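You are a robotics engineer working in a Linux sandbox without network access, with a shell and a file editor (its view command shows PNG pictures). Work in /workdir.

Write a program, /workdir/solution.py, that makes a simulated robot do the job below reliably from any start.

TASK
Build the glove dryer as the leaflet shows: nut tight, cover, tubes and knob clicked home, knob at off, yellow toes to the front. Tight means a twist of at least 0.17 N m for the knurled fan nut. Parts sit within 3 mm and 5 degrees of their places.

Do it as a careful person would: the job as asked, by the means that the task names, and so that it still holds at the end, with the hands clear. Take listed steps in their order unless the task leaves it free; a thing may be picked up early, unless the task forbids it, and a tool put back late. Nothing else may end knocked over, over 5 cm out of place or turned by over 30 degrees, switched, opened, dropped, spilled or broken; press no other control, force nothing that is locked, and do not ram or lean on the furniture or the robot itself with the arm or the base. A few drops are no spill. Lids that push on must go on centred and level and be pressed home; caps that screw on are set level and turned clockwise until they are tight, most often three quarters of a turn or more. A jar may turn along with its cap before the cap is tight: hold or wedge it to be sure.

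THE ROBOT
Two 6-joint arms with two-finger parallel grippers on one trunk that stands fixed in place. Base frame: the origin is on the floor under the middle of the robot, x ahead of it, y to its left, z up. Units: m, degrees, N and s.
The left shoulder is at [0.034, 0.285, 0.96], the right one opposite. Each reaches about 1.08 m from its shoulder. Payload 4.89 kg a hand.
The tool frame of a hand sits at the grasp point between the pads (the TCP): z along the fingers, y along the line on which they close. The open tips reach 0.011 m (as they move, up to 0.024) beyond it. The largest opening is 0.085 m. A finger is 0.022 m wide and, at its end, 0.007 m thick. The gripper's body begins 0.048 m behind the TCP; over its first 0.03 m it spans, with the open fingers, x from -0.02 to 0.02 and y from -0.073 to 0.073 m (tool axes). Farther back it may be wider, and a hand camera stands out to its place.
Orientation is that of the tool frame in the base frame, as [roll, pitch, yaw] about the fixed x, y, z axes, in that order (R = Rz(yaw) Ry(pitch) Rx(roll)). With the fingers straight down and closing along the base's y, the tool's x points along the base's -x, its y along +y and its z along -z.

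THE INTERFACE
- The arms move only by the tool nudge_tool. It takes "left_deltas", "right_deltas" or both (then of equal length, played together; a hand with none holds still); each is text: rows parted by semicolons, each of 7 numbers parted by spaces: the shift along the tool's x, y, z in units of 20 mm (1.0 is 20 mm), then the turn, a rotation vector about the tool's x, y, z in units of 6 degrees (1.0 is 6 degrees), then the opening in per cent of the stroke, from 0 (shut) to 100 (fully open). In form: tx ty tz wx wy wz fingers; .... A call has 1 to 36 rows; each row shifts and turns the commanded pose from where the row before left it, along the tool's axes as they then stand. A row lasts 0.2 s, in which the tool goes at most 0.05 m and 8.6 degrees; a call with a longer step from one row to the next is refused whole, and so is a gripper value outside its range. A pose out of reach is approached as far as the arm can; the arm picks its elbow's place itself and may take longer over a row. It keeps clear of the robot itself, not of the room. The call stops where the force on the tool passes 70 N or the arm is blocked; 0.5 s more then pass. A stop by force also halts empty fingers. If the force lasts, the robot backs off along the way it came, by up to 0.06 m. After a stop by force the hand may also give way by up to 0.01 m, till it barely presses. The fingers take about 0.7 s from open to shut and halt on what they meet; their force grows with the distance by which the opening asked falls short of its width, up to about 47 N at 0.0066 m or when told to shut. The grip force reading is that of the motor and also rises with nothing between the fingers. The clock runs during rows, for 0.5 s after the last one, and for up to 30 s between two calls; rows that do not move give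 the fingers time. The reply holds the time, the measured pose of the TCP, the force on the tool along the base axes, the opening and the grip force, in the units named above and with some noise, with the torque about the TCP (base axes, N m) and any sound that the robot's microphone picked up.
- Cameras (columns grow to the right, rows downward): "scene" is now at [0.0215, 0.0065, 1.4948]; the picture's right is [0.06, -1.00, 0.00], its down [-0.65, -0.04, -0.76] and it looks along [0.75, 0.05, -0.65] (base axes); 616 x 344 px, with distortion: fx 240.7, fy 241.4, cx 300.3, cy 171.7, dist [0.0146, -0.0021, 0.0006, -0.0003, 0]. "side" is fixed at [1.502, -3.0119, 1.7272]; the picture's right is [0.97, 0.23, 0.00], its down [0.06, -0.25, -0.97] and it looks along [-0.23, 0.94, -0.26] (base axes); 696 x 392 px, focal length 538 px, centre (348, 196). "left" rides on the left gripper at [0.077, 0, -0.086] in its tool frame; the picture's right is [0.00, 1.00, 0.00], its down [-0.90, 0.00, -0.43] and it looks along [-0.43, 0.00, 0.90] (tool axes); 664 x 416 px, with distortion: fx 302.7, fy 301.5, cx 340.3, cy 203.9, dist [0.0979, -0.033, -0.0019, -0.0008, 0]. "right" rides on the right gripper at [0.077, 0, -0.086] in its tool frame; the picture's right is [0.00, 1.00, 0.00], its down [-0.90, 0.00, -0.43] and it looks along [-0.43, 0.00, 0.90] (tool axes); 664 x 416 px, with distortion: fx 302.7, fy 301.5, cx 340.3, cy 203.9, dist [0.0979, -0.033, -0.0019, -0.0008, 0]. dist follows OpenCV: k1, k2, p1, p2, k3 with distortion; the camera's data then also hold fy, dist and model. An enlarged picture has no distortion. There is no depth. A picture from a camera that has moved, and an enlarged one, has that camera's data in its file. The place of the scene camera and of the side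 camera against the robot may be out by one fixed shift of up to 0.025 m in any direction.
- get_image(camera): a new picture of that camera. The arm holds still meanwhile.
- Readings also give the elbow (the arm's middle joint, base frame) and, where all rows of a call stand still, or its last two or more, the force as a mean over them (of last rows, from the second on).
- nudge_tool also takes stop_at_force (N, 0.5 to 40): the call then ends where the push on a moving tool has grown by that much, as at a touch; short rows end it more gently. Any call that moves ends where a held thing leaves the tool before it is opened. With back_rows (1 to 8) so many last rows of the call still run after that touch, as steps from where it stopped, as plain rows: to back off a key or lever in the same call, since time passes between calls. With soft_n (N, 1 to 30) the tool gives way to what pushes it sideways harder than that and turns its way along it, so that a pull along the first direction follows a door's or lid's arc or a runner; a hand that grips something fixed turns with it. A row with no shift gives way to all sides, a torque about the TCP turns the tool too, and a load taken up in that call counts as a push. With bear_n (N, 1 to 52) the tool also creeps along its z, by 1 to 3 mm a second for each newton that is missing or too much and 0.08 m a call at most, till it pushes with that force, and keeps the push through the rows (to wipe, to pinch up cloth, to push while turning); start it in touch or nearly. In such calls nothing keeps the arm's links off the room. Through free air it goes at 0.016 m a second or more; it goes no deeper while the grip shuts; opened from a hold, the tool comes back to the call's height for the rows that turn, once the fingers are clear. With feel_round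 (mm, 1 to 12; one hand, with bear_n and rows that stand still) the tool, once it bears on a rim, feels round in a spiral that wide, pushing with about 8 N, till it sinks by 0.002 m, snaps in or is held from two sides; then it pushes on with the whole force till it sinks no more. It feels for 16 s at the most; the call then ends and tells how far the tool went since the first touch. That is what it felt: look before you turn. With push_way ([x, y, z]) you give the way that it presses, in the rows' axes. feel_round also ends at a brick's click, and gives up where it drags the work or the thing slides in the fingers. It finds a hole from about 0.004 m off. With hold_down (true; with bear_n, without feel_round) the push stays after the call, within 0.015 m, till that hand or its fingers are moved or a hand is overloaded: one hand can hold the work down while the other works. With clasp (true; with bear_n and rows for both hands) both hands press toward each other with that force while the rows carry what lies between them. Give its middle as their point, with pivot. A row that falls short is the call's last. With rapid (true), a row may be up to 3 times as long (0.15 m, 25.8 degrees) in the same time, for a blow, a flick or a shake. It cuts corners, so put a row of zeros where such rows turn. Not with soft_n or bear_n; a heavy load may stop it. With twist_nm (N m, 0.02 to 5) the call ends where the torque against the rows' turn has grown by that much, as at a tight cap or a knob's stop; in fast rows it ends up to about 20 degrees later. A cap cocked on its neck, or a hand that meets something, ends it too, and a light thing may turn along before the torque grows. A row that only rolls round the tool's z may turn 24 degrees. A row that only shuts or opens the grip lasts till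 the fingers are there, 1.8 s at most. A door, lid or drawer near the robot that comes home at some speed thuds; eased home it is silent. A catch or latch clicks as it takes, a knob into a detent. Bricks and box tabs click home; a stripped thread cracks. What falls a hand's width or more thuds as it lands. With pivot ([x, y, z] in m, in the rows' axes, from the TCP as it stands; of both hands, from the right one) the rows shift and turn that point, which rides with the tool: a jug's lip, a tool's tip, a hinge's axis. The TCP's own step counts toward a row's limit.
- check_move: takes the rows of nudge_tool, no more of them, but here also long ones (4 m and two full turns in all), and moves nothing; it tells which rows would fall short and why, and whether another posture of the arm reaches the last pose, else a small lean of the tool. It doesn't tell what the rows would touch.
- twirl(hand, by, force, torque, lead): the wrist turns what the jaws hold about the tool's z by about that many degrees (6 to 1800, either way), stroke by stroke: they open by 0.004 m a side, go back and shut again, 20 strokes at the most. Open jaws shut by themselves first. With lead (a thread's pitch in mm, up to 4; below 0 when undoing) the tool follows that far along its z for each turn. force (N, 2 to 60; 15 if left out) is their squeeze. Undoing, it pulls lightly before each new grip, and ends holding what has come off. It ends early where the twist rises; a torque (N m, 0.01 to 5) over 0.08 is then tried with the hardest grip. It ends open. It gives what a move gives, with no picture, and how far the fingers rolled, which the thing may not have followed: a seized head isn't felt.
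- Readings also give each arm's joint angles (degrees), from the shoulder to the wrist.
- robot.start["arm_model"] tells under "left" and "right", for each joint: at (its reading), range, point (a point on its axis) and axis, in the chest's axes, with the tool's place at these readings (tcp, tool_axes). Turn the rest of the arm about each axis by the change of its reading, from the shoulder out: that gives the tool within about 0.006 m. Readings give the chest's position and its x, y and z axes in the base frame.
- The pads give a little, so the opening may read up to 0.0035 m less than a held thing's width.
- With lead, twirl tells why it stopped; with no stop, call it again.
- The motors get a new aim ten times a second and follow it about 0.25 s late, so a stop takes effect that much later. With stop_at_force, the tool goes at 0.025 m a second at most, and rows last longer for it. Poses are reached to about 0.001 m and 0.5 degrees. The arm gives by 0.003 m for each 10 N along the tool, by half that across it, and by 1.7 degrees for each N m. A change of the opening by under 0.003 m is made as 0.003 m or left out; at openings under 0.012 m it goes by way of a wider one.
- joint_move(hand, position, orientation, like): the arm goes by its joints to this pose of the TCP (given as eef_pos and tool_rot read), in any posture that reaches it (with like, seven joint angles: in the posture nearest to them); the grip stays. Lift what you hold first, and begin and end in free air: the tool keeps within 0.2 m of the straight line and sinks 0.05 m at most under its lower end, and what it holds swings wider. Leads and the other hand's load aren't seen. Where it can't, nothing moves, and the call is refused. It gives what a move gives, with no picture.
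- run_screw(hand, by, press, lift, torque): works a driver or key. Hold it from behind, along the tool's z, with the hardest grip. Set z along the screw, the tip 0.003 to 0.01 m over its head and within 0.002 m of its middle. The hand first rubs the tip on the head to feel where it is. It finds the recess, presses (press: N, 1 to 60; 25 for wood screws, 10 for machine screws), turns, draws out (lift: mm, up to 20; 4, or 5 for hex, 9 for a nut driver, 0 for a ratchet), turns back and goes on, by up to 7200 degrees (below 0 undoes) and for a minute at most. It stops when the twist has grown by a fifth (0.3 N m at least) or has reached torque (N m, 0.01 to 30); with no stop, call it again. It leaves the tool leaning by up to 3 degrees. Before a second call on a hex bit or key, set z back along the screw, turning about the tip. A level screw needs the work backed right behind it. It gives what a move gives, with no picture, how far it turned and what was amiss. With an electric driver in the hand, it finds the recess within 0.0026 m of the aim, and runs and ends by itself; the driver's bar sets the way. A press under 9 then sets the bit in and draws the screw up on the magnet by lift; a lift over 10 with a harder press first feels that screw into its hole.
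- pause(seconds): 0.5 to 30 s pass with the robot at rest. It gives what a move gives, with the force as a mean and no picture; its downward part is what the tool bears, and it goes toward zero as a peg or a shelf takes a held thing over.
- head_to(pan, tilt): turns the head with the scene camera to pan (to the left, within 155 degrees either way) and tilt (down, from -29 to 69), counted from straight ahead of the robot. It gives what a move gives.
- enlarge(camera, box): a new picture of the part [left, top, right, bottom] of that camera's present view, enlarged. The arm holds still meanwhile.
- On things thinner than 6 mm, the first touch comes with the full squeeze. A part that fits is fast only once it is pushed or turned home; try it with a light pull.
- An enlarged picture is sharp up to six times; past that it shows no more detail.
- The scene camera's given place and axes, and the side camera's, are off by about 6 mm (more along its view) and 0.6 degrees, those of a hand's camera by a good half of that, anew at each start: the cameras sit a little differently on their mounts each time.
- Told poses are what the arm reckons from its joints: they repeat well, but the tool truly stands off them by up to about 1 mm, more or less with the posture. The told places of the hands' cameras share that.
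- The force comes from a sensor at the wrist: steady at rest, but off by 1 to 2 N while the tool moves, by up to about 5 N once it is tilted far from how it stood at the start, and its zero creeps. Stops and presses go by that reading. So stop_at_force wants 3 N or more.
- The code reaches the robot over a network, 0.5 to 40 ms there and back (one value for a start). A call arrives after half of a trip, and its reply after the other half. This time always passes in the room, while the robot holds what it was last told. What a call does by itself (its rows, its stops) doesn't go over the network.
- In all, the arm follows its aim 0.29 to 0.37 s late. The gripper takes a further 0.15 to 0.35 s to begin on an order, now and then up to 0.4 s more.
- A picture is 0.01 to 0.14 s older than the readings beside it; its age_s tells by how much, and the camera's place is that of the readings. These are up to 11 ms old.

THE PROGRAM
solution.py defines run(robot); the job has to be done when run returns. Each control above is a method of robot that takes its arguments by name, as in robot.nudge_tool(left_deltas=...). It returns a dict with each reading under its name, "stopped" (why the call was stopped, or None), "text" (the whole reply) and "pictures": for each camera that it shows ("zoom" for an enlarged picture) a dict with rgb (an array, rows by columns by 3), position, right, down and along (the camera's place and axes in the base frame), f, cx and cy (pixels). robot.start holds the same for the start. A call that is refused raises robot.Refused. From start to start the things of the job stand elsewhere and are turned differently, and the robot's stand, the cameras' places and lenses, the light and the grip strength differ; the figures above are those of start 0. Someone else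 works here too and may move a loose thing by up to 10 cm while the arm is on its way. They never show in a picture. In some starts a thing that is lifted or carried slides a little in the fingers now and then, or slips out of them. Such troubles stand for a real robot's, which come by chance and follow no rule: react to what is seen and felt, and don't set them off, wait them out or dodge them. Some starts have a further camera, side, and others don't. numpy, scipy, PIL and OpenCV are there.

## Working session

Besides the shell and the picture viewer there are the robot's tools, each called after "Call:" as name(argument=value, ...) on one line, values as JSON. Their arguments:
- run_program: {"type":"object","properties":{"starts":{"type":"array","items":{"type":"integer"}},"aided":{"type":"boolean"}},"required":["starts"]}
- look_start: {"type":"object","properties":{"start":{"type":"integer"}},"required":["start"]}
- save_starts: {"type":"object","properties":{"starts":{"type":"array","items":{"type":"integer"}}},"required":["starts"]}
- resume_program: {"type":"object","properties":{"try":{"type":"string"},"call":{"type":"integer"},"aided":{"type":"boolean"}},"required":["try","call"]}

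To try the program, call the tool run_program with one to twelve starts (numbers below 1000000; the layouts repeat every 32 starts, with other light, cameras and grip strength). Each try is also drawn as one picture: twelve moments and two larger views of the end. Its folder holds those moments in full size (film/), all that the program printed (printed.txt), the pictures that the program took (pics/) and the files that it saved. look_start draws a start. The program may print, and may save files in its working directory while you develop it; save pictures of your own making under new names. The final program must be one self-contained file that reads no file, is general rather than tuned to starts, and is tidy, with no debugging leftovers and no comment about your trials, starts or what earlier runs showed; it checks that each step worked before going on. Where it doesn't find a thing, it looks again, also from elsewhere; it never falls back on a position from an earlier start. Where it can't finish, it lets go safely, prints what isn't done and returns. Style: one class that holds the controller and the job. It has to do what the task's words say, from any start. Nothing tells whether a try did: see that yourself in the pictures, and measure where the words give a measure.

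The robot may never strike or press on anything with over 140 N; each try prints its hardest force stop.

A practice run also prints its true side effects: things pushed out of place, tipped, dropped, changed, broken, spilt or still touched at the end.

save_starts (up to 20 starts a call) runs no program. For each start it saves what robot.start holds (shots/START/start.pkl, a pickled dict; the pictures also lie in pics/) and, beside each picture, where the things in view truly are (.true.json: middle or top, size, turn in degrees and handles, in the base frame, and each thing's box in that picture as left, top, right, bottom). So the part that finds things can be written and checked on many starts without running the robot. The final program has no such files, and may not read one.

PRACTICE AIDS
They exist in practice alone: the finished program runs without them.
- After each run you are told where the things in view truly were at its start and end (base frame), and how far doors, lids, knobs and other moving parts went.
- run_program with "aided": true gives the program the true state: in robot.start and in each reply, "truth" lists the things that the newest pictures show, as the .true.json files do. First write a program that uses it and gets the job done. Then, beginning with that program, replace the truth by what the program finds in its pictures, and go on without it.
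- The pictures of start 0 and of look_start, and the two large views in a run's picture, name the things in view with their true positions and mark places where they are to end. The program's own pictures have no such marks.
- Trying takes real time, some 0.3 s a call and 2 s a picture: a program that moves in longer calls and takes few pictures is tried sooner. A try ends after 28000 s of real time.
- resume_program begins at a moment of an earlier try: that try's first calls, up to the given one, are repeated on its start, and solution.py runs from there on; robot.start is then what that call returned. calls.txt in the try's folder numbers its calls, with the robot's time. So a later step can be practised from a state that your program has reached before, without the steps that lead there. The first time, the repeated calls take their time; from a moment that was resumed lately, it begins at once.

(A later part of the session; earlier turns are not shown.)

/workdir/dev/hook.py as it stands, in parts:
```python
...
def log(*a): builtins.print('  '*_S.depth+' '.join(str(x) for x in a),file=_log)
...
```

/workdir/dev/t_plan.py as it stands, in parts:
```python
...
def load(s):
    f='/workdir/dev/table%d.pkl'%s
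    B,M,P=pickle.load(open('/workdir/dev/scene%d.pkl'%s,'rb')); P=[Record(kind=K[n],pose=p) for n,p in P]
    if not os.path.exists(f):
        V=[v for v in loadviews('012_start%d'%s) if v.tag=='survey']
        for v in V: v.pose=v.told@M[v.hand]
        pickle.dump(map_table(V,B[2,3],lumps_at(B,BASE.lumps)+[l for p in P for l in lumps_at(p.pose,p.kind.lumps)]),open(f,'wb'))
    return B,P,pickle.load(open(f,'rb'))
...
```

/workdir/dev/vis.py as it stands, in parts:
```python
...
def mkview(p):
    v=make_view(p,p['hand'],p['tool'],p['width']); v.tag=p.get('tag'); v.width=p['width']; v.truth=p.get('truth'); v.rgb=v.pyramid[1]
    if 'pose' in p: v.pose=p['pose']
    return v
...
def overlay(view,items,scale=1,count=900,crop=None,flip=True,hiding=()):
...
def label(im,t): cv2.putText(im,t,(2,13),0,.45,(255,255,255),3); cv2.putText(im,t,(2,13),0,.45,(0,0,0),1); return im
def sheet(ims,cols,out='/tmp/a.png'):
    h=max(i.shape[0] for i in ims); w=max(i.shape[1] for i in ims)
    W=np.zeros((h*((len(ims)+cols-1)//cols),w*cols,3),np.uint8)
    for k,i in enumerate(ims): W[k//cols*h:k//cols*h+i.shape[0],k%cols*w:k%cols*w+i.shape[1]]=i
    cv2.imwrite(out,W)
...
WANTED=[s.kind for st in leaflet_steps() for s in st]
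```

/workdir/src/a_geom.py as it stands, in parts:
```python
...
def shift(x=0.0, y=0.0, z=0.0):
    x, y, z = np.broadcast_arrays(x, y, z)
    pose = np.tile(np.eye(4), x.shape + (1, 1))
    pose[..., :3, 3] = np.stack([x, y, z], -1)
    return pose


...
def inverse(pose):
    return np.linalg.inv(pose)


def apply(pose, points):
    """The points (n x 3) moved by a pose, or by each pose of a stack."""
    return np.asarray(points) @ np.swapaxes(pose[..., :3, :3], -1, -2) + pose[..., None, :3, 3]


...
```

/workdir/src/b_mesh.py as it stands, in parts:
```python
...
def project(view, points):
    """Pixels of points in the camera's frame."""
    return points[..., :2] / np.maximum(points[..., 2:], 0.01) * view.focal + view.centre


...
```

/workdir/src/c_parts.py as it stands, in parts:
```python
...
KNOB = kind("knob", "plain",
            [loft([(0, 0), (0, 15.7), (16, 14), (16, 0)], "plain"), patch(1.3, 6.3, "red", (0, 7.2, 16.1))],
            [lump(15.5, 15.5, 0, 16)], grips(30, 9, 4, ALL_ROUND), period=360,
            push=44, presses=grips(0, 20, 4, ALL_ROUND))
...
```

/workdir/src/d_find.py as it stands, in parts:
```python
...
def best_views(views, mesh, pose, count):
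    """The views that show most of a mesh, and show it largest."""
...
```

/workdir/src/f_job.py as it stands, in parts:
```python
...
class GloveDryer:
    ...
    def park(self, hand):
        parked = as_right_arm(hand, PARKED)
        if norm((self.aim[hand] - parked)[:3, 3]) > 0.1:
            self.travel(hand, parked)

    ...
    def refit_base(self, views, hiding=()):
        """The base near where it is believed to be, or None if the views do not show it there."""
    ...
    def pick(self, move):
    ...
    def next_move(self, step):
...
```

```bash
cd /workdir && grep -n "" runs/013_start128/log.txt | sed -n '1,190p' | cut -d: -f2- | cut -c1-210
```

```text
survey()
  #1 t2+1.5  L4 <0.4998 0.1406 1.1196 l180 h165> w85.1/85.0 F[1 1 0] R4 <0.4999 -0.1399 1.1198 l180 h-165> w85.1/85.0 F[ 0  0 -1]  
  #6 t3+1.7  L5 <0.6598 0.1403 1.1202 l180 h-160> w85.1/85.0 F[0 0 0] R5 <0.6605 -0.1396 1.1201 l180 h160> w85.1/85.0 F[0 0 1]  
  #11 t5+1.7  L5 <0.7797 0.1407 1.1200 l175 h160> w85.1/85.0 F[-1  0 -1] R5 <0.7801 -0.1397 1.1197 l175 h-160> w85.1/85.0 F[0 0 0]  
  #16 t6+1.5  L4 <0.8293 0.1606 1.1206 l158 h-180> w85.1/85.0 F[-1 -1 -1] R4 <0.8296 -0.1602 1.1198 l158 h180> w85.1/85.0 F[0 0 1]  
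  #21 t8+1.8  L5 <0.8302 0.3808 1.1198 l162 h160> w85.1/85.0 F[-1 -1 -1] R5 <0.8302 -0.3800 1.1197 l162 h-160> w85.1/85.0 F[1 0 0]  
  #26 t10+1.9  L6 <0.7405 0.4003 1.1199 l180 h-160> w85.1/85.0 F[0 0 0] R6 <0.7393 -0.4000 1.1195 l180 h160> w85.1/85.0 F[ 0 -1  0]  
  #31 t12+1.9  L6 <0.6197 0.3994 1.1190 l180 h155> w85.1/85.0 F[0 0 0] R6 <0.6202 -0.4005 1.1190 l180 h-155> w85.1/85.0 F[ 1 -1 -1]  
  #36 t14+1.9  L5 <0.4801 0.3800 1.1199 l180 h-165> w85.1/85.0 F[0 0 0] R5 <0.4801 -0.3802 1.1198 l180 h165> w85.1/85.0 F[1 0 0]  
  refit_base([32]) = None 
  take_stock([32], [18])
    park(right)
    plan_route() = route(room 167 cost 0.65 ) 
    #41 t19+4.9  L14 <0.8399 -0.0952 1.0254 l154 h-158> w85.1/85.0 F[-1 -1  1]  
    plan_route() = route(room 167 cost 0.07 ) 
    #43 t22+2.9  L11 <0.8491 -0.1105 1.0329 l156 h114> w85.1/85.0 F[-1 -2 -1]  
    plan_route() = route(room 179 cost 0.18 ) 
    #45 t24+1.8  L6 <0.7472 -0.1809 1.0065 l142 h145> w85.1/85.0 F[ 0 -1 -1]  
    plan_route() = route(room 179 cost 0.10 ) 
    #47 t26+2.7  L10 <0.7860 -0.1855 1.0280 l157 h76> w85.1/85.0 F[ 0 -1 -1]  
    park(left)
      plan_route() = route(room 198 cost 0.79 ) 
      #49 t31+5.0  L22 <0.4201 0.4499 1.1213 l180 h-180> w85.1/85.0 F[1 0 0]  
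    plan_route() = route(room 200 cost 0.50 ) 
    #50 t36+4.3  R14 <0.8579 -0.1432 1.0440 l169 h-106> w85.1/85.0 F[ 0  0 -1]  
    plan_route() = route(room 196 cost 0.10 ) 
    #52 t39+3.8  R12 <0.8199 -0.1723 1.0395 l161 h166> w85.1/85.0 F[1 0 0]  
    plan_route() = route(room 155 cost 0.18 ) 
    #54 t41+1.9  R6 <0.7934 -0.2908 1.0062 l142 h-163> w85.1/85.0 F[ 1 -1  1]  
    plan_route() = route(room 155 cost 0.15 ) 
    #56 t44+2.8  R11 <0.8782 -0.2459 1.0414 l168 h127> w85.1/85.0 F[0 0 0]  
  base <0.8814 -0.1888 0.7391 l0 h-90> est-true [ 0.4 -0.8 -0.9] yaw -0.2 parts 18
     [boot nozzle <0.8008 -0.4518 0.7408 l0 h122>] 0.71 est-true [-0.5  0.2  0.8] yaw 0.2
     [fan <0.6606 0.2840 0.7411 l0 h-0>] 0.71 est-true [-0.4  1.   1.1] yaw -0.0
     [collar <0.7484 0.1129 0.7381 l0 h-3>] 0.68 est-true [ 0.4 -0.1 -1.9] yaw 0.0
     [glove nozzle <0.7201 -0.4286 0.7407 l0 h111>] 0.66 est-true [ 0.1 -0.6  1.2] yaw 0.2
     [knob <0.7323 -0.1899 0.7408 l0 h-45>] 0.66 est-true [-0.7  0.1  0.9] yaw -1.2
     [long tube <1.0622 -0.3312 0.7398 l0 h2>] 0.57 truth-
     [collar <0.9178 0.0928 0.7387 l0 h-1>] 0.64 est-true [-0.2 -0.2 -1.3] yaw -0.0
     [boot nozzle <0.7406 0.2062 0.7395 l0 h150>] 0.62 est-true [ 0.1  0.2 -0.5] yaw 0.2
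     [glove nozzle <0.8373 0.0189 0.7394 l0 h79>] 0.61 est-true [ 0.3 -0.1 -0.1] yaw -0.4
     [collar <0.8150 0.3264 0.7384 l0 h4>] 0.55 est-true [ 0.   0.4 -1.6] yaw 0.0
     [cover <0.7296 -0.2869 0.7394 l0 h-0>] 0.54 est-true [-0.4  0.1 -0.1] yaw -0.0
     [long tube <0.9959 0.1901 0.7567 l90 h-68>] 0.46 est-true [ 0.4  0.7 -1.3] yaw -0.0
     [filter <0.7275 0.4009 0.7418 l0 h0>] 0.51 est-true [-0.5 -0.1  1.8] yaw 0.0
     [short tube <0.9131 0.2025 0.7383 l0 h1>] 0.49 truth-
     [fan nut <0.7134 -0.0148 0.7377 l0 h-0>] 0.48 est-true [ 0.4  0.2 -1.8] yaw -0.0
     [cartridge <0.8571 0.1099 0.7390 l0 h116>] 0.45 est-true [ 0.1 -0.1 -1. ] yaw 0.7
     [collar <0.6457 0.4677 0.7396 l0 h1>] 0.44 est-true [-0.3  0.7 -0.4] yaw 0.0
     [short tube <1.0096 0.0358 0.7386 l0 h-1>] 0.36 truth-
next_move([[fan <0.0000 0.0000 0.0650 l0 h0>]]) = MOVE(fan right <0.6606 0.2840 0.7411 l0 h45> tool<0.6600 0.2835 0.7660 l170 h-135> w42 -> <0.8814 -0.1888 0.8041 l0 h-0> tool<0.8806 -0.1888 0.8290 l170 h180> c
pick(MOVE(fan right <0.6606 0.2840 0.7411 l0 h45> tool<0.6600 0.2835 0.7660 l170 h-135> w42 -> <0.8814 -0.1888 0.8041 l0 h-0> tool<0.8806 -0.1888 0.8290 l170 h180> cost 2.7 site))
  park(left)
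  plan_route() = route(room 36 cost 0.66 ) 
  #58 t60+16.2  R14 <0.6512 0.2760 0.8238 l170 h-135> w56.3/56.0 F[0 0 1]  
  look_at_part(right, [fan <0.6606 0.2840 0.7411 l0 h45>])
    locate [view40] fit(sup 0.77 match 1.00 seen 165 vals [-0.2 -0.7 -0.   0.  -0.   0. ])
    now [fan <0.6603 0.2833 0.7411 l0 h45>] est-true [-0.7  0.3  1.1] yaw -0.0
  #60 t61+0.9  R1 <0.6529 0.2762 0.8131 l170 h-135> w56.3/56.0 F[0 0 1]  
  #61 t64+2.6  R10 <0.6589 0.2820 0.7649 l170 h-135> w56.0/56.0 F[0 0 0] {'stop_at_force': 6} 
  #62 t66+2.0  R1 <0.6589 0.2821 0.7651 l170 h-135> w40.0/0.0 F[ 0 -1  0]  
  #63 t67+1.2  R3 <0.6587 0.2818 0.7798 l170 h-135> w40.0/0.0 F[ 0  0 -1]  
install(right, [fan <0.0000 0.0000 0.0650 l0 h0>], <0.8814 -0.1888 0.8041 l0 h-0>)
  bring_over(right, <0.8814 -0.1888 0.8041 l0 h-0>, 0.064)
    plan_route() = route(room 17 cost 0.71 <0.6595 0.2825 0.8591 l170 h-135> <0.8795 -0.1886 0.8921 l170 h180>) 
    #64 t68+1.1  R2 <0.6590 0.2823 0.8594 l170 h-135> w40.0/0.0 F[0 0 1]  
    #65 t71+3.0  R12 <0.8797 -0.1880 0.8926 l170 h180> w40.0/0.0 F[0 0 0]  
    find_in_hand() = fit(sup 0.76 match 1.00 seen 126 vals [ 1.4  0.3  6.2  0.  -0.6  0. ]) 
       <0.8830 -0.1879 0.8678 l1 h-0> moved [ 1.5  0.3 -0.8  0.  -0.6  0. ] est-true [0.9 0.1 0.8] yaw -0.0
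  locate [view41] fit(sup 0.51 match 0.89 seen 321 vals [ 0.9  0.2  0.  -0.  -0.   0.2])
  refit_base([view41], [[R <0.8830 -0.1879 0.8678 l1 h-0>]]) = fit(sup 0.51 match 0.89 seen 321 vals [ 0.9  0.2  0.  -0.  -0.   0.2]) 
     <0.8823 -0.1885 0.7391 l0 h-90> est-true [ 1.3 -0.5 -0.9] yaw 0.0
  plan_route() = route(room 10 cost 0.08 ) 
  #67 t73+1.9  R1 <0.8800 -0.1883 0.8636 l170 h-180> w40.0/0.0 F[0 0 0] {'stop_at_force': 6} 
  insert(right, <0.8792 -0.1887 0.8289 l170 h-180>, 0.029)
    #68 t78+5.3  R24 <0.8783 -0.1883 0.8305 l170 h-180> w40.0/0.0 F[0 0 2] {'stop_at_force': 4} 
    #69 t79+1.1  R2 <0.8783 -0.1885 0.8304 l170 h-180> w40.0/0.0 F[1 0 1] {'stop_at_force': 4} STOP stopped in row 2 (right hand): the force on the tool changed by as much as was asked; the commanded pose now l
    #70 t81+1.6  R5 <0.8784 -0.1884 0.8303 l170 h-180> w40.0/0.0 F[ 1  0 10] {'bear_n': 10} 
  let_go(right)
    #71 t82+1.6  R1 <0.8790 -0.1883 0.8301 l170 h-180> w56.0/56.0 F[1 0 0]  
    #72 t84+1.8  R6 <0.8678 -0.1889 0.8831 l171 h-180> w56.0/56.0 F[1 0 0]  
    #73 t85+0.8  R1 <0.8689 -0.1878 0.8893 l170 h-180> w56.0/56.0 F[ 1  1 -1]  
  check(right, [fan <0.0000 0.0000 0.0650 l0 h0>])
    find_at_place() = fit(sup 0.86 match 0.99 seen 157 vals [-0.9  0.4  1.5 -0.2 -1.1  0. ] off 1.7 turned 1.2) 
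       <0.8816 -0.1882 0.8056 l1 h-90> est-true [-0.6  0.8  0.6] yaw 0.0
next_move([[fan nut <0.0000 0.0000 0.0830 l0 h0>]]) = MOVE(fan nut right <0.7134 -0.0148 0.7377 l0 h15> tool<0.7134 -0.0148 0.7638 l180 h-165> w24 -> <0.8823 -0.1885 0.8221 l0 h0> tool<0.8823 -0.1885 0.8482 l18
pick(MOVE(fan nut right <0.7134 -0.0148 0.7377 l0 h15> tool<0.7134 -0.0148 0.7638 l180 h-165> w24 -> <0.8823 -0.1885 0.8221 l0 h0> tool<0.8823 -0.1885 0.8482 l180 h-180> cost 2.5 site))
  park(left)
  plan_route() = route(room 30 cost 0.37 <0.8687 -0.1881 0.8892 l170 h-180> <0.7134 -0.0148 0.8591 l180 h-165>) 
  #75 t88+2.4  R6 <0.7141 -0.0138 0.8599 l180 h-165> w38.9/38.5 F[1 0 0]  
  #76 t89+1.6  R1 <0.7139 -0.0139 0.8245 l180 h-165> w38.9/38.5 F[1 0 0]  
  look_at_part(right, [fan nut <0.7134 -0.0148 0.7377 l0 h15>])
    locate [view43] fit(sup 0.60 match 0.62 seen 119 vals [ 0.6  0.3  0.1 -0.   0.   0. ])
    now [fan nut <0.7140 -0.0145 0.7378 l0 h15>] est-true [ 1.   0.5 -1.7] yaw -0.0
  #78 t91+1.7  R1 <0.7149 -0.0137 0.8121 l180 h-165> w38.9/38.5 F[0 0 0]  
  #79 t93+2.6  R10 <0.7145 -0.0136 0.7646 l180 h-165> w38.9/38.5 F[0 0 1] {'stop_at_force': 6} 
  #80 t95+1.4  R1 <0.7146 -0.0135 0.7636 l180 h-165> w24.8/0.0 F[0 0 1]  
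  #81 t96+1.0  R2 <0.7144 -0.0147 0.7782 l180 h-165> w24.8/0.0 F[ 0  0 -1]  
install(right, [fan nut <0.0000 0.0000 0.0830 l0 h0>], <0.8823 -0.1885 0.8221 l0 h0>)
  bring_over(right, <0.8823 -0.1885 0.8221 l0 h0>, 0.046)
    plan_route() = route(room 13 cost 0.54 <0.7141 -0.0146 0.8591 l180 h-165> <0.8831 -0.1877 0.8939 l180 h180>) 
    #82 t97+1.0  R2 <0.7143 -0.0148 0.8597 l180 h-165> w24.8/0.0 F[ 0  0 -1]  
    #83 t99+1.9  R6 <0.8836 -0.1883 0.8929 l180 h-180> w24.8/0.0 F[ 0  1 -1]  
    find_in_hand() = fit(sup 0.81 match 0.91 seen 65 vals [ 0.6  0.9  1.4  0.1  0.5 -0. ]) 
       <0.8833 -0.1882 0.8685 l1 h0> moved [ 0.6  0.9  1.4  0.1  0.5 -0. ] est-true [ 1.4  0.8 -1. ] yaw 0.0
  locate [view44] fit(sup 0.57 match 0.80 seen 268 vals [-0.7  0.2  0.   0.   0.  -0.2])
  refit_base([view44], [[R <0.8833 -0.1882 0.8685 l1 h0>]]) = fit(sup 0.57 match 0.80 seen 268 vals [-0.7  0.2  0.   0.   0.  -0.2]) 
     <0.8816 -0.1883 0.7391 l0 h-90> est-true [ 0.6 -0.3 -0.9] yaw -0.2
  plan_route() = route(room 10 cost 0.08 ) 
  #85 t101+1.9  R1 <0.8823 -0.1875 0.8626 l179 h180> w24.8/0.0 F[0 0 0] {'stop_at_force': 6} 
  insert(right, <0.8817 -0.1884 0.8519 l179 h180>, 0.0056)
    #86 t103+2.1  R8 <0.8825 -0.1880 0.8525 l179 h180> w24.8/0.0 F[0 0 0] {'stop_at_force': 4} STOP stopped in row 8 (right hand): the force on the tool changed by as much as was asked; the commanded pose now l
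    #87 t104+1.6  R5 <0.8825 -0.1881 0.8525 l179 h180> w24.8/0.0 F[-1  0  6] {'bear_n': 6} 
  tighten(right, <0.8817 -0.1884 0.8465 l179 h180>)
    #88 t168+63.5 twirl R1 <0.8801 -0.1880 0.8498 l179 h179> w36.7/0.0 F[0 0 0] {'by': 900, 'force': 20, 'torque': 0.26, 'lead': 1.0} 
    #89 t230+62.7 twirl R1 <0.8801 -0.1880 0.8469 l179 h178> w35.6/36.7 F[0 0 0] {'by': 900, 'force': 20, 'torque': 0.26, 'lead': 1.0} 
    #90 t268+37.2 twirl R1 <0.8800 -0.1879 0.8466 l178 h-138> w36.4/35.6 F[ 0  0 -1] {'by': 900, 'force': 20, 'torque': 0.26, 'lead': 1.0} STOP the twist at the wrist rose to the torque asked for
  let_go(right)
    #91 t269+1.4  R1 <0.8800 -0.1880 0.8466 l178 h-138> w39.6/38.5 F[0 0 0]  
    #92 t271+1.8  R6 <0.8777 -0.1881 0.9065 l178 h-138> w39.6/38.5 F[0 0 0]  
  check(right, [fan nut <0.0000 0.0000 0.0830 l0 h0>])
    find_at_place() = fit(sup 0.71 match 0.68 seen 120 vals [-0.8  0.2  1.   0.3 -0.3 -0. ] off 1.3 turned 0.5) 
       <0.8808 -0.1880 0.8231 l0 h-90> est-true [-0.2 -0.1  0.6] yaw 0.0
next_move([[filter <0.0000 0.0000 0.0610 l0 h0>]]) = MOVE(filter left <0.7275 0.4009 0.7418 l0 h15> tool<0.7261 0.4005 0.7772 l150 h-165> w58 -> <0.8816 -0.1883 0.8001 l0 h-45> tool<0.8807 -0.1873 0.8355 l150 h
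pick(MOVE(filter left <0.7275 0.4009 0.7418 l0 h15> tool<0.7261 0.4005 0.7772 l150 h-165> w58 -> <0.8816 -0.1883 0.8001 l0 h-45> tool<0.8807 -0.1873 0.8355 l150 h135> cost 4.8 site))
  park(right)
    plan_route() = route(room 57 cost 0.62 ) 
    #94 t275+3.8  R13 <0.4195 -0.4491 1.1195 l180 h180> w39.6/38.5 F[1 1 1]  
  plan_route() = route(room 36 cost 0.46 ) 
  #95 t277+2.6  L10 <0.6966 0.3917 0.8301 l150 h-165> w72.4/72.0 F[-1  0  0]  
  look_at_part(left, [filter <0.7275 0.4009 0.7418 l0 h15>])
    locate [view46] fit(sup 0.44 match 1.00 seen 114 vals [-1.3 -1.4 -0.5  0.  -0.  -0. ])
    now [filter <0.7262 0.3995 0.7413 l0 h15>] est-true [-1.8 -1.5  1.3] yaw 0.0
  #97 t278+0.8  L1 <0.7020 0.3921 0.8189 l150 h-165> w72.4/72.0 F[-2  0  0]  
  #98 t281+2.6  L10 <0.7248 0.3986 0.7777 l150 h-165> w72.4/72.0 F[-2 -1 -1] {'stop_at_force': 6} 
  #99 t282+1.2  L1 <0.7249 0.3986 0.7776 l150 h-165> w56.9/54.0 F[-2  0  0]  
  #100 t283+1.0  L2 <0.7249 0.3991 0.7917 l150 h-165> w56.9/54.0 F[-2  0 -1]  
install(left, [filter <0.0000 0.0000 0.0610 l0 h0>], <0.8816 -0.1883 0.8001 l0 h-45>)
  bring_over(left, <0.8816 -0.1883 0.8001 l0 h-45>, 0.068)
    plan_route() = route(room 16 cost 0.83 <0.7249 0.3991 0.8591 l150 h-165> <0.8802 -0.1876 0.9044 l150 h135>) 
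    #101 t284+1.0  L2 <0.7246 0.3994 0.8588 l150 h-165> w56.9/54.0 F[ 0  1 -1]  
    #102 t288+4.3  L14 <0.8796 -0.1877 0.9049 l150 h135> w56.9/54.0 F[-1 -1 -2]  
    find_in_hand() = fit(sup 0.63 match 1.00 seen 107 vals [ 1.3 -0.7 -0.9  0.4 -0.  -0. ]) 
       <0.8816 -0.1898 0.8677 l0 h-45> moved [ 1.4 -0.6 -0.9  0.4 -0.  -0. ] est-true [-1.5  0.1  0.7] yaw -0.0
  locate [view47] fit(sup 0.62 match 0.84 seen 327 vals [-0.8 -0.8  0.   0.   0.   0.2])
  refit_base([view47], [[R <0.8816 -0.1898 0.8677 l0 h-45>]]) = fit(sup 0.62 match 0.84 seen 327 vals [-0.8 -0.8  0.   0.   0.   0.2]) 
     <0.8809 -0.1891 0.7391 l0 h-90> est-true [-0.1 -1.1 -0.9] yaw 0.0
  plan_route() = route(room 18 cost 0.08 ) 
  #104 t291+2.7  L1 <0.8789 -0.1875 0.8756 l150 h135> w56.9/54.0 F[-1 -1  0] {'stop_at_force': 6} 
  insert(left, <0.8791 -0.1869 0.8373 l150 h135>, 0.033)
    #105 t297+6.1  L27 <0.8788 -0.1878 0.8396 l150 h135> w56.9/54.0 F[-1 -1  0] {'stop_at_force': 4} STOP stopped in row 27 (left hand): the force on the tool changed by as much as was asked; the commanded pose
    #106 t299+1.6  L5 <0.8787 -0.1878 0.8395 l150 h135> w56.9/54.0 F[-2  0  6] {'bear_n': 6} 
  let_go(left)
    #107 t300+1.6  L1 <0.8787 -0.1877 0.8395 l150 h135> w72.0/72.0 F[-1 -2  0]  
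    #108 t302+1.8  L6 <0.8585 -0.1662 0.8873 l150 h135> w72.0/72.0 F[-1 -1 -1]  
    #109 t303+0.8  L1 <0.8570 -0.1660 0.8924 l150 h135> w72.0/72.0 F[-1 -2  0]  
  check(left, [filter <0.0000 0.0000 0.0610 l0 h0>])
    find_at_place() = fit(sup 0.71 match 0.99 seen 114 vals [-0.8  1.  -4.4  0.   0.  -0. ] off 2.0 turned 0.0) 
       <0.8800 -0.1882 0.8017 l0 h-90> est-true [-1.   0.8  0.7] yaw 0.0
next_move([[cover <0.0000 0.0000 0.0610 l0 h0>]]) = MOVE(cover right <0.7296 -0.2869 0.7394 l0 h-0> tool<0.7296 -0.2869 0.8116 l180 h180> w24 -> <0.8809 -0.1891 0.8001 l0 h0> tool<0.8809 -0.1891 0.8723 l180 h-1
pick(MOVE(cover right <0.7296 -0.2869 0.7394 l0 h-0> tool<0.7296 -0.2869 0.8116 l180 h180> w24 -> <0.8809 -0.1891 0.8001 l0 h0> tool<0.8809 -0.1891 0.8723 l180 h-180> cost 2.5 site))
  park(left)
    plan_route() = route(room 46 cost 0.84 ) 
    #111 t308+4.7  L18 <0.4187 0.4493 1.1196 l179 h180> w72.0/72.0 F[-1  0  1]  
  plan_route() = route(room 54 cost 0.48 ) 
  #112 t310+2.7  R10 <0.7306 -0.2865 0.8718 l180 h180> w36.4/37.6 F[0 1 1]  
  look_at_part(right, [cover <0.7296 -0.2869 0.7394 l0 h-0>])
    locate [view49] fit(sup 0.59 match 0.88 seen 157 vals [ 0.3  0.3  0.2 -0.   0.   0. ])
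    now [cover <0.7298 -0.2866 0.7396 l0 h-0>] est-true [-0.2  0.4  0.1] yaw -0.0
  #114 t311+0.9  R1 <0.7302 -0.2862 0.8607 l180 h180> w36.4/37.6 F[0 1 0]  
  #115 t314+2.5  R10 <0.7306 -0.2863 0.8125 l180 h180> w36.4/37.6 F[0 1 0] {'stop_at_force': 6} 
  #116 t315+1.4  R1 <0.7307 -0.2863 0.8126 l180 h180> w23.9/0.0 F[0 1 0]  
  #117 t316+1.0  R2 <0.7303 -0.2864 0.8258 l180 h180> w23.9/0.0 F[ 0  0 -1]  
install(right, [cover <0.0000 0.0000 0.0610 l0 h0>], <0.8809 -0.1891 0.8001 l0 h0>)
  bring_over(right, <0.8809 -0.1891 0.8001 l0 h0>, 0.073)
    plan_route() = route(room 14 cost 0.50 <0.6613 -0.3002 0.8591 l180 h180> <0.8143 -0.2078 0.9461 l180 h-180>) 
    #118 t318+1.9  R2 <0.6617 -0.3006 0.8594 l180 h180> w23.9/0.0 F[ 0  0 -1]  
    #119 t320+2.4  R5 <0.8146 -0.2085 0.9456 l180 h-180> w23.9/0.0 F[0 0 0]  
    #120 t322+1.8  R2 <0.8818 -0.1894 0.9463 l180 h-180> w23.9/0.0 F[ 0  0 -1]  
    find_in_hand() = fit(sup 0.48 match 0.80 seen 132 vals [0.3 0.3 0.5 0.1 0.2 0. ]) 
       <0.8811 -0.1894 0.8738 l0 h0> moved [0.2 0.3 0.5 0.1 0.2 0. ] est-true [ 0.2  0.5 -0.7] yaw -0.0
  locate [view50] fit(sup 0.63 match 0.98 seen 239 vals [ 0.5  0.9 -0.   0.   0.  -0.2])
  refit_base([view50], [[R <0.8811 -0.1894 0.8738 l0 h0>]]) = fit(sup 0.63 match 0.98 seen 239 vals [ 0.5  0.9 -0.   0.   0.  -0.2]) 
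     <0.8814 -0.1882 0.7391 l0 h-90> est-true [ 0.4 -0.2 -0.9] yaw -0.2
  plan_route() = route(room 7 cost 0.08 ) 
  #122 t324+2.0  R1 <0.8817 -0.1883 0.9164 l180 h-180> w23.9/0.0 F[0 0 0] {'stop_at_force': 6} 
  insert(right, <0.8819 -0.1881 0.8726 l180 h180>, 0.038)
    #123 t331+6.6  R30 <0.8815 -0.1882 0.8748 l180 h-180> w23.9/0.0 F[0 0 1] {'stop_at_force': 4} STOP stopped in row 30 (right hand): the force on the tool changed by as much as was asked; the commanded pose n
    #124 t332+1.6  R5 <0.8821 -0.1881 0.8744 l180 h-180> w23.9/0.0 F[-2  0 14] {'bear_n': 15} 
    #125 t334+1.6  R5 <0.8819 -0.1879 0.8734 l179 h180> w23.9/0.0 F[-7 -2 26] {'bear_n': 26}  heard: snap
```

```bash
cd /workdir && cat > dev/lg.sh <<'E'
#!/bin/bash
# lg.sh RUN_START FROMCALL TOCALL : compact log between two call numbers
awk -v a=$2 -v b=$3 '{ if (match($0,/#[0-9]+ /)) n=substr($0,RSTART+1,RLENGTH-2)+0; if (n>=a && n<=b) print }' /workdir/runs/$1/log.txt | grep -v "plan_route\|^ *park(\|^ *locate\|^pick(\|^ *look_at_part\|^ *bring_over\|^ *let_go" | sed -e "s/stopped in row [0-9]* ([a-z]* hand): //; s/the force on the tool changed by.*/touch/; s/{'stop_at_force': \([0-9.]*\)}/g\1/; s/\([ <]\)\(-\?\)0\.\([0-9]\)/\1\2.\3/g; s/  */ /g; s/^ //; s/^next_move(.*) = //; s/^refit_base(.*) = /base /" | cut -c1-${4:-170}
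E
chmod +x dev/lg.sh; dev/lg.sh 013_start128 125 200
```

```text
#125 t334+1.6 R5 <.8819 -.1879 .8734 l179 h180> w23.9/0.0 F[-7 -2 26] {'bear_n': 26} heard: snap
#126 t337+3.1 R1 <.8819 -.1880 .8734 l179 h180> w38.0/37.6 F[0 0 0] 
#127 t339+1.8 R6 <.8818 -.1870 .9183 l179 h180> w38.0/37.6 F[0 0 0] 
#128 t340+1.0 R2 <.8817 -.1883 .9329 l179 h180> w38.0/37.6 F[-1 0 -1] 
check(right, [cover <.0000 .0000 .0610 l0 h0>])
find_at_place() = fit(sup .57 match .80 seen 159 vals [-0.9 .3 -3. -.8 .2 0. ] off 3.1 turned .9) 
<.8804 -.1883 .8031 l1 h-90> est-true [-0.5 .1 1.6] yaw -.0
PRINT trying again: the cover does not sit right
free_hands()
#130 t342+1.7 R5 <.8815 -.1882 .9831 l179 h180> w38.0/37.6 F[0 0 0] 
MOVE(cover right <.8804 -.1883 .8031 l1 h-0> tool<.8807 -.1873 .8752 l179 h180> w24 -> <.8814 -.1882 .8001 l0 h-0> tool<.8814 -.1882 .8723 l180 h180> cost 2.5 site) 
#131 t343+1.4 R2 <.8803 -.1864 .9353 l179 h180> w38.0/37.6 F[-1 0 1] 
now [cover <.8799 -.1876 .8030 l1 h-0>] est-true [-0.9 .8 1.5] yaw .0
#133 t344+0.8 R1 <.8805 -.1864 .9230 l179 h180> w38.0/37.6 F[0 0 0] 
#134 t346+2.6 R10 <.8809 -.1871 .8748 l179 h180> w38.0/37.6 F[0 0 0] g6 
#135 t348+1.4 R1 <.8808 -.1875 .8753 l179 h-180> w23.9/0.0 F[ 0 -3 1] 
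#136 t350+1.8 R6 <.8804 -.1867 .9099 l179 h180> w23.9/0.0 F[ 0 0 -1] heard: pop
install(right, [cover <.0000 .0000 .0610 l0 h0>], <.8814 -.1882 .8001 l0 h-0>)
#137 t350+1.0 R1 <.8811 -.1890 .9452 l180 h-180> w23.9/0.0 F[1 0 0] 
find_in_hand() = fit(sup .51 match .79 seen 130 vals [ 1. -.4 -1.4 -.2 -1. -0. ]) 
<.8822 -.1890 .8715 l1 h-0> moved [ 1.5 -.5 -1.4 -.2 -1. -0. ] est-true [ .7 .3 -0. ] yaw .0
base fit(sup .61 match .97 seen 243 vals [-0.6 .4 0. -0. 0. 0. ]) 
<.8808 -.1878 .7391 l0 h-90> est-true [ .8 .2 -.9] yaw -.1
#139 t352+1.8 R1 <.8812 -.1887 .9164 l179 h-180> w23.9/0.0 F[0 0 0] g6 
insert(right, <.8810 -.1884 .8738 l179 h-180>, .038)
#140 t359+6.6 R30 <.8806 -.1887 .8768 l179 h-180> w23.9/0.0 F[0 0 0] g4 STOP touch
#141 t360+1.6 R5 <.8810 -.1885 .8758 l179 h-180> w23.9/0.0 F[-2 0 15] {'bear_n': 15} 
#142 t362+1.6 R5 <.8801 -.1879 .8749 l179 h180> w23.9/0.0 F[-6 1 26] {'bear_n': 26} heard: snap
#143 t364+2.0 R1 <.8801 -.1879 .8749 l179 h180> w38.0/37.6 F[0 0 0] 
#144 t366+1.8 R6 <.8810 -.1887 .9202 l179 h-180> w38.0/37.6 F[ 0 -1 -1] 
#145 t367+1.0 R2 <.8815 -.1881 .9345 l179 h-180> w38.0/37.6 F[0 0 0] 
check(right, [cover <.0000 .0000 .0610 l0 h0>])
find_at_place() = fit(sup .56 match .80 seen 152 vals [-0.9 .3 1.6 -.6 .5 0. ] off 1.9 turned .8) 
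<.8797 -.1878 .8017 l1 h-90> est-true [-0.1 .5 .2] yaw .0
MOVE(cartridge right <.8571 .1099 .7390 l0 h-64> tool<.8568 .1098 .7877 l170 h-154> w36 -> <.9528 -.1880 .8011 l0 h-90> tool<.9525 -.1880 .8498 l170 h180> cost 3.8 site) 
#147 t370+3.4 R7 <.8478 .1045 .8602 l170 h-154> w50.0/50.0 F[0 0 0] 
#148 t372+1.7 R1 <.8468 .1053 .8475 l170 h-154> w50.0/50.0 F[0 1 1] 
now [cartridge <.8580 .1103 .7388 l0 h-64>] est-true [ 1. .3 -1.2] yaw .6
#150 t373+1.0 R1 <.8499 .1068 .8349 l170 h-155> w50.0/50.0 F[0 0 0] 
#151 t376+2.6 R10 <.8573 .1104 .7879 l170 h-154> w50.0/50.0 F[0 0 0] g6 
#152 t377+1.2 R1 <.8573 .1104 .7878 l170 h-154> w36.0/0.0 F[0 0 0] 
#153 t378+0.9 R2 <.8572 .1102 .8013 l170 h-154> w36.0/0.0 F[ 0 0 -1] 
install(right, [cartridge <.0000 .0720 .0620 l0 h0>], <.9528 -.1880 .8011 l0 h-90>)
#154 t379+1.4 R3 <.8439 .1012 .9091 l170 h-155> w36.0/0.0 F[0 0 0] 
#155 t382+2.4 R7 <.9523 -.1876 .9087 l170 h-180> w36.0/0.0 F[0 0 0] 
#156 t382+0.8 R1 <.9521 -.1874 .9022 l170 h-180> w36.0/0.0 F[0 0 0] 
find_in_hand() = fit(sup .77 match .90 seen 90 vals [ 3.7 -0. -3.1 .1 2.9 0. ]) 
<.9555 -.1877 .8502 l3 h-90> moved [-0. 2.7 -3.1 -2.9 .1 0. ] est-true [ 4.5 .2 -3.9] yaw -.1
base fit(sup .51 match .93 seen 263 vals [-0.1 .1 0. -0. -0. -0. ]) 
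<.8807 -.1877 .7391 l0 h-90> est-true [ .7 .3 -.9] yaw -.2
#158 t384+1.8 R1 <.9465 -.1878 .8754 l167 h-180> w36.0/0.0 F[1 0 0] g6 
insert(right, <.9469 -.1875 .8529 l167 h-180>, .017)
#159 t386+2.2 R16 <.9469 -.1878 .8675 l167 h-180> w36.0/0.0 F[1 0 0] g4 STOP touch
#160 t391+4.5 R3 <.9503 -.1869 .8567 l166 h-180> w36.0/0.0 F[1 0 0] {'bear_n': 10, 'feel_round': 4} STOP it sank and bears again, or is held from two sides; the commanded
#161 t392+1.6 R5 <.9511 -.1868 .8510 l166 h-180> w36.0/0.0 F[-1 0 10] {'bear_n': 15} 
#162 t394+1.6 R5 <.9509 -.1868 .8492 l166 h-180> w36.0/0.0 F[-2 1 23] {'bear_n': 25} 
#163 t396+2.0 R1 <.9511 -.1868 .8492 l166 h-180> w49.7/50.0 F[0 0 1] 
#164 t398+1.8 R6 <.9361 -.1866 .8919 l166 h-180> w49.7/50.0 F[1 0 0] 
#165 t399+1.0 R2 <.9372 -.1865 .9077 l166 h-180> w49.7/50.0 F[1 0 0] 
check(right, [cartridge <.0000 .0720 .0620 l0 h0>])
find_at_place() = fit(sup .75 match .90 seen 116 vals [-1.8 1.3 -4. .2 -1.9 .2] off 3.0 turned 2.0) 
<.9516 -.1865 .8031 l2 h-90> est-true [-2.1 .4 2.1] yaw .0
PRINT trying again: the cartridge does not sit right
free_hands()
#167 t400+1.7 R5 <.9250 -.1863 .9557 l166 h-180> w49.7/50.0 F[ 0 -1 0] 
MOVE(cartridge right <.9516 -.1865 .8031 l2 h-90> tool<.9496 -.1867 .8517 l168 h180> w36 -> <.9527 -.1879 .8011 l0 h-90> tool<.9524 -.1879 .8498 l170 h180> cost 2.7 site)
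#168 t402+1.4 R2 <.9373 -.1873 .9113 l168 h-180> w49.7/50.0 F[-1 0 1] 
now [cartridge <.9517 -.1871 .8026 l2 h-90>] est-true [-2. .1 1.6] yaw -.5
#170 t403+0.8 R1 <.9399 -.1861 .8987 l168 h180> w49.7/50.0 F[0 0 0] 
#171 t405+2.6 R10 <.9496 -.1866 .8516 l168 h180> w49.7/50.0 F[0 0 1] g6 
#172 t407+2.0 R1 <.9496 -.1867 .8513 l168 h180> w36.0/0.0 F[0 0 0] 
#173 t409+1.6 R5 <.9503 -.1867 .8864 l168 h180> w36.0/0.0 F[0 0 0] 
install(right, [cartridge <.0000 .0720 .0620 l0 h0>], <.9527 -.1879 .8011 l0 h-90>)
#174 t410+0.8 R1 <.9521 -.1886 .9015 l170 h179> w36.0/0.0 F[0 0 0] 
find_in_hand() = fit(sup .75 match .94 seen 86 vals [ 5.7 -.1 -4.6 .2 1. .1]) 
<.9579 -.1887 .8482 l1 h-90> moved [ 0. 5.4 -4.6 -1. .2 .1] est-true [ 4.2 .3 -3.8] yaw -.4
base fit(sup .54 match .91 seen 263 vals [-0.1 .1 -0. -0. 0. -0. ]) 
<.8806 -.1876 .7391 l0 h-90> est-true [ .6 .4 -.9] yaw -.2
#176 t411+1.7 R1 <.9459 -.1878 .8767 l169 h179> w36.0/0.0 F[0 0 0] g6 
insert(right, <.9459 -.1877 .8543 l169 h180>, .017)
#177 t414+2.2 R16 <.9460 -.1877 .8696 l169 h179> w36.0/0.0 F[0 0 1] g4 STOP touch
#178 t418+4.7 R3 <.9486 -.1878 .8587 l168 h180> w36.0/0.0 F[2 0 2] {'bear_n': 10, 'feel_round': 4} STOP it sank and bears again, or is held from two sides; the commanded 
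#179 t420+1.6 R5 <.9493 -.1874 .8547 l168 h-180> w36.0/0.0 F[-1 0 10] {'bear_n': 15} 
#180 t422+1.6 R5 <.9493 -.1871 .8517 l167 h180> w36.0/0.0 F[-3 1 24] {'bear_n': 25} 
#181 t424+2.0 R1 <.9495 -.1871 .8516 l168 h-180> w49.7/50.0 F[ 0 -1 1] 
#182 t425+1.8 R6 <.9368 -.1880 .8946 l168 h180> w49.7/50.0 F[ 0 0 -1] 
#183 t426+1.0 R2 <.9366 -.1859 .9103 l168 h180> w49.7/50.0 F[1 0 0] 
check(right, [cartridge <.0000 .0720 .0620 l0 h0>])
find_at_place() = fit(sup .75 match .90 seen 113 vals [-1.1 .9 .8 -.3 -2.6 -0. ] off 1.6 turned 2.6) 
<.9524 -.1870 .8020 l3 h-90> est-true [-1.5 .1 .9] yaw -.2
MOVE(knob right <.7323 -.1899 .7408 l0 h-45> tool<.7315 -.1904 .7700 l170 h-150> w30 -> <.8126 -.1873 .8001 l0 h-90> tool<.8116 -.1871 .8293 l170 h165> cost 2.7 site) 
#185 t428+2.1 R2 <.8684 -.2043 .9105 l168 h180> w43.6/44.0 F[1 0 1] 
#186 t430+1.6 R5 <.6559 -.2182 .8601 l170 h-150> w43.6/44.0 F[ 1 -1 0] 
#187 t431+1.0 R2 <.7220 -.1950 .8299 l170 h-150> w43.6/44.0 F[0 0 0] 
now [knob <.7321 -.1886 .7408 l0 h-46>] est-true [-0.9 1.4 .8] yaw -2.1
#189 t432+0.8 R1 <.7237 -.1932 .8180 l170 h-151> w43.6/44.0 F[ 0 -1 1] 
#190 t434+2.6 R10 <.7308 -.1895 .7709 l170 h-151> w43.6/44.0 F[1 0 1] g6 
#191 t436+1.2 R1 <.7309 -.1895 .7709 l170 h-151> w29.5/0.0 F[1 0 1] 
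#192 t437+1.0 R2 <.7308 -.1898 .7840 l170 h-151> w29.5/0.0 F[ 0 -1 -1] 
install(right, [knob <.0000 -.0680 .0610 l0 h0>], <.8126 -.1873 .8001 l0 h-90>)
#193 t438+1.0 R2 <.7312 -.1895 .8588 l170 h-151> w29.5/0.0 F[ 1 0 -1] 
#194 t439+1.3 R6 <.7856 -.1879 .8698 l171 h179> w0.0/0.0 F[0 0 0] STOP the held thing left the tool; the commanded pose is now the measured one
PRINT trying again: the knob slipped out of the fingers
free_hands()
#195 t441+1.8 R5 <.7772 -.1880 .9196 l171 h179> w0.0/0.0 F[0 0 0] 
survey()
#196 t444+2.8 R11 <.4197 -.4494 1.1195 l180 h-180> w0.0/0.0 F[0 0 0] 
#197 t446+2.1 L7 <.4995 .1786 1.1203 l180 h179> w85.1/85.0 F[ 0 1 -1] R7 <.5000 -.1793 1.1192 l180 h-179> w85.1/85.0 F[ 0 -1 0] 
```

```bash
cd /workdir && grep -n "PRINT" runs/013_start129/log.txt | head -4; dev/lg.sh 013_start129 66 76 150; echo ...; dev/lg.sh 013_start129 140 190 150 | grep -v "^#.*R[0-9]* .*F\[[ 0-9-]*\] $" | head -50
```

```text
88:PRINT trying again: the fan does not sit right
242:PRINT trying again: the cover does not sit right
290:PRINT trying again: the arm does not get to where it is sent
294:PRINT trying again: no cover is in sight
#66 t78+1.2 L2 <.8879 .1407 .8596 l160 h60> w41.3/0.0 F[0 0 0] 
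#67 t81+3.0 L12 <.8887 -.0767 .8937 l160 h151> w41.3/0.0 F[ 0 1 -1] 
find_in_hand() = fit(sup .68 match .99 seen 125 vals [-0.9 -.3 6.6 .2 -.2 0. ]) 
<.8897 -.0774 .8677 l0 h-29> moved [-0.9 -.2 -.4 .2 -.2 0. ] est-true [-0.4 .6 .7] yaw .0
base fit(sup .54 match .86 seen 353 vals [-0.2 -.3 -0. -0. 0. 0. ]) 
<.8895 -.0775 .7397 l0 h-89> est-true [-0.5 .5 -.3] yaw -.2
#69 t83+2.1 L1 <.8895 -.0768 .8650 l160 h151> w41.3/0.0 F[-1 1 0] g6 
insert(left, <.8886 -.0767 .8306 l160 h151>, .029)
#70 t88+5.4 L24 <.8894 -.0767 .8314 l160 h151> w41.3/0.0 F[-1 1 3] g4 
#71 t90+1.6 L5 <.8893 -.0766 .8314 l160 h151> w41.3/0.0 F[0 1 9] {'bear_n': 10} 
#72 t92+1.6 L1 <.8893 -.0766 .8314 l160 h151> w55.9/56.0 F[0 1 0] 
#73 t94+1.8 L6 <.8717 -.0666 .8816 l160 h151> w55.9/56.0 F[ 0 1 -1] 
#74 t94+0.8 L1 <.8715 -.0665 .8874 l160 h151> w55.9/56.0 F[0 1 0] 
check(left, [fan <.0000 .0000 .0650 l0 h0>])
find_at_place() = fit(sup .82 match .99 seen 142 vals [-0.7 .7 -3.2 -.5 -.6 0. ] off 2.9 turned .8) 
<.8889 -.0769 .8074 l1 h-89> est-true [-1.2 1.2 2.4] yaw -.0
PRINT trying again: the fan does not sit right
free_hands()
#76 t96+1.7 L5 <.8560 -.0591 .9345 l160 h151> w55.9/56.0 F[0 1 0] 
MOVE(fan right <.8889 -.0769 .8074 l1 h16> tool<.8879 -.0769 .8323 l170 h-164> w42 -> <.8895 -.0775 .8047 l0 h16> tool<.8888 -.0777 .8295 l170 h-164> 
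...
find_in_hand() = fit(sup .51 match .75 seen 158 vals [ .8 .4 .3 0. .7 -0. ]) 
<.8903 -.0769 .8750 l1 h16> moved [ .4 .4 .3 0. .7 -0. ] est-true [-0.4 1.3 1.5] yaw .0
base fit(sup .65 match .99 seen 247 vals [0.2 .9 0. 0. 0. .1]) 
<.8903 -.0768 .7397 l0 h-89> est-true [ .3 1.2 -.3] yaw -.1
#144 t367+1.9 R1 <.8884 -.0778 .9166 l169 h-164> w24.0/0.0 F[0 0 0] g6 
insert(right, <.8880 -.0777 .8739 l169 h-164>, .038)
#145 t374+6.9 R30 <.8878 -.0778 .8768 l169 h-164> w24.0/0.0 F[1 2 0] g4 STOP touch
#146 t376+1.6 R5 <.8878 -.0777 .8765 l169 h-164> w24.0/0.0 F[-1 0 15] {'bear_n': 15} 
#147 t378+1.7 R5 <.8873 -.0778 .8754 l168 h-164> w24.0/0.0 F[-4 -1 25] {'bear_n': 26} heard: snap
check(right, [cover <.0000 .0000 .0610 l0 h0>])
find_at_place() = fit(sup .63 match .73 seen 152 vals [-1.8 -.6 -4.1 -.1 .2 0. ] off 2.7 turned .2) 
<.8884 -.0775 .8025 l0 h-89> est-true [-1.5 .5 1. ] yaw -.0
PRINT trying again: the cover does not sit right
free_hands()
MOVE(cover right <.8884 -.0775 .8025 l0 h16> tool<.8877 -.0777 .8752 l170 h-164> w24 -> <.8903 -.0768 .8007 l0 h16> tool<.8893 -.0771 .8733 l170 h-164
now [cover <.8893 -.0768 .8024 l1 h16>] est-true [-1.2 1. .9] yaw -.0
#156 t389+2.6 R10 <.8874 -.0775 .8751 l169 h-164> w37.2/37.6 F[0 0 0] g6 
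#158 t392+1.7 R5 <.8872 -.0779 .9098 l169 h-164> w24.0/0.0 F[ 1 0 -1] heard: pop
install(right, [cover <.0000 .0000 .0610 l0 h0>], <.8903 -.0768 .8007 l0 h16>)
find_in_hand() = fit(sup .54 match .75 seen 164 vals [ .1 -.3 -.2 0. 2.1 -0. ]) 
<.8894 -.0775 .8734 l2 h16> moved [-1. -.3 -.1 0. 2.1 -0. ] est-true [-0.7 .8 .9] yaw .0
base fit(sup .64 match .99 seen 250 vals [-1. -.6 0. 0. 0. .1]) 
<.8893 -.0774 .7397 l0 h-89> est-true [ .3 .6 -.3] yaw -.1
#161 t395+1.9 R1 <.8870 -.0782 .9169 l168 h-164> w24.0/0.0 F[0 1 0] g6 
insert(right, <.8870 -.0782 .8736 l168 h-164>, .038)
#162 t402+6.9 R30 <.8867 -.0780 .8767 l168 h-164> w24.0/0.0 F[0 1 1] g4 STOP touch
#163 t419+17.2 R3 <.8868 -.0729 .8750 l168 h-164> w24.0/0.0 F[-2 -2 6] {'bear_n': 10, 'feel_round': 4} 
#164 t420+1.6 R5 <.8868 -.0732 .8748 l168 h-164> w24.0/0.0 F[-4 -5 15] {'bear_n': 15} 
#165 t422+1.6 R5 <.8868 -.0734 .8746 l168 h-164> w24.0/0.0 F[-6 -6 26] {'bear_n': 26} 
#166 t424+1.7 R5 <.8877 -.0736 .8719 l167 h-164> w24.0/0.0 F[-5 -6 33] {'bear_n': 37} 
press_home(right, [cover <.0000 .0000 .0610 l0 h0>])
#172 t433+2.6 R10 <.8880 -.0779 .8874 l170 h-164> w0.0/0.0 F[0 1 0] g4 STOP touch
#173 t435+1.6 R5 <.8880 -.0779 .8873 l170 h-164> w0.0/0.0 F[-3 0 19] {'bear_n': 20} 
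#174 t436+1.6 R5 <.8879 -.0779 .8872 l170 h-164> w0.0/0.0 F[-5 -2 32] {'bear_n': 32} 
#175 t438+1.6 R5 <.8879 -.0779 .8872 l169 h-164> w0.0/0.0 F[-7 -2 42] {'bear_n': 42} 
#176 t440+1.6 R5 <.8878 -.0779 .8871 l169 h-164> w0.0/0.0 F[-8 -3 50] {'bear_n': 51} 
#179 t443+1.0 R2 <.8888 -.0795 .8874 l170 h-164> w0.0/0.0 F[ 8 -1 12] heard: snap
PRINT trying again: the arm does not get to where it is sent
free_hands()
PRINT trying again: no cover is in sight
free_hands()
survey()
```

```bash
cd /workdir && cat >> dev/vis.py <<'E'
K={k.name:k for k in WANTED}
def rv(run,n):
    p=pickle.load(open(f'/workdir/runs/{run}/v/{n:03d}.pkl','rb')); p['rgb']=cv2.imdecode(p['jpg'],1)
    v=mkview(p); v.p=p; v.n=n
    if p['mounts']: v.pose=v.told@p['mounts'][v.hand]
    return v
def crop_at(v,pt,size=(300,240),scale=1,items=(),hiding=()):
    im=overlay(v,items,scale,flip=False,hiding=hiding); c=(project(v,apply(inverse(v.pose),[pt]))[0]+.5)*scale
    return np.ascontiguousarray(cv2.getRectSubPix(im,size,(float(int(c[0]))+.5,float(int(c[1]))+.5))[::-1,::-1])
E
cat > /tmp/q.py <<'E'
exec(open('/workdir/dev/vis.py').read())
V=[rv('013_start128',n) for n in range(60,92)]
P=shift(.742,-.328,.74)
ims=[label(crop_at(v,[.742,-.328,.748],scale=2),str(v.n)) for v in best_views(V,KNOB.mesh,P,4)]
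sheet(ims,4)
E
python3 /tmp/q.py
```

```text
(no output)
```

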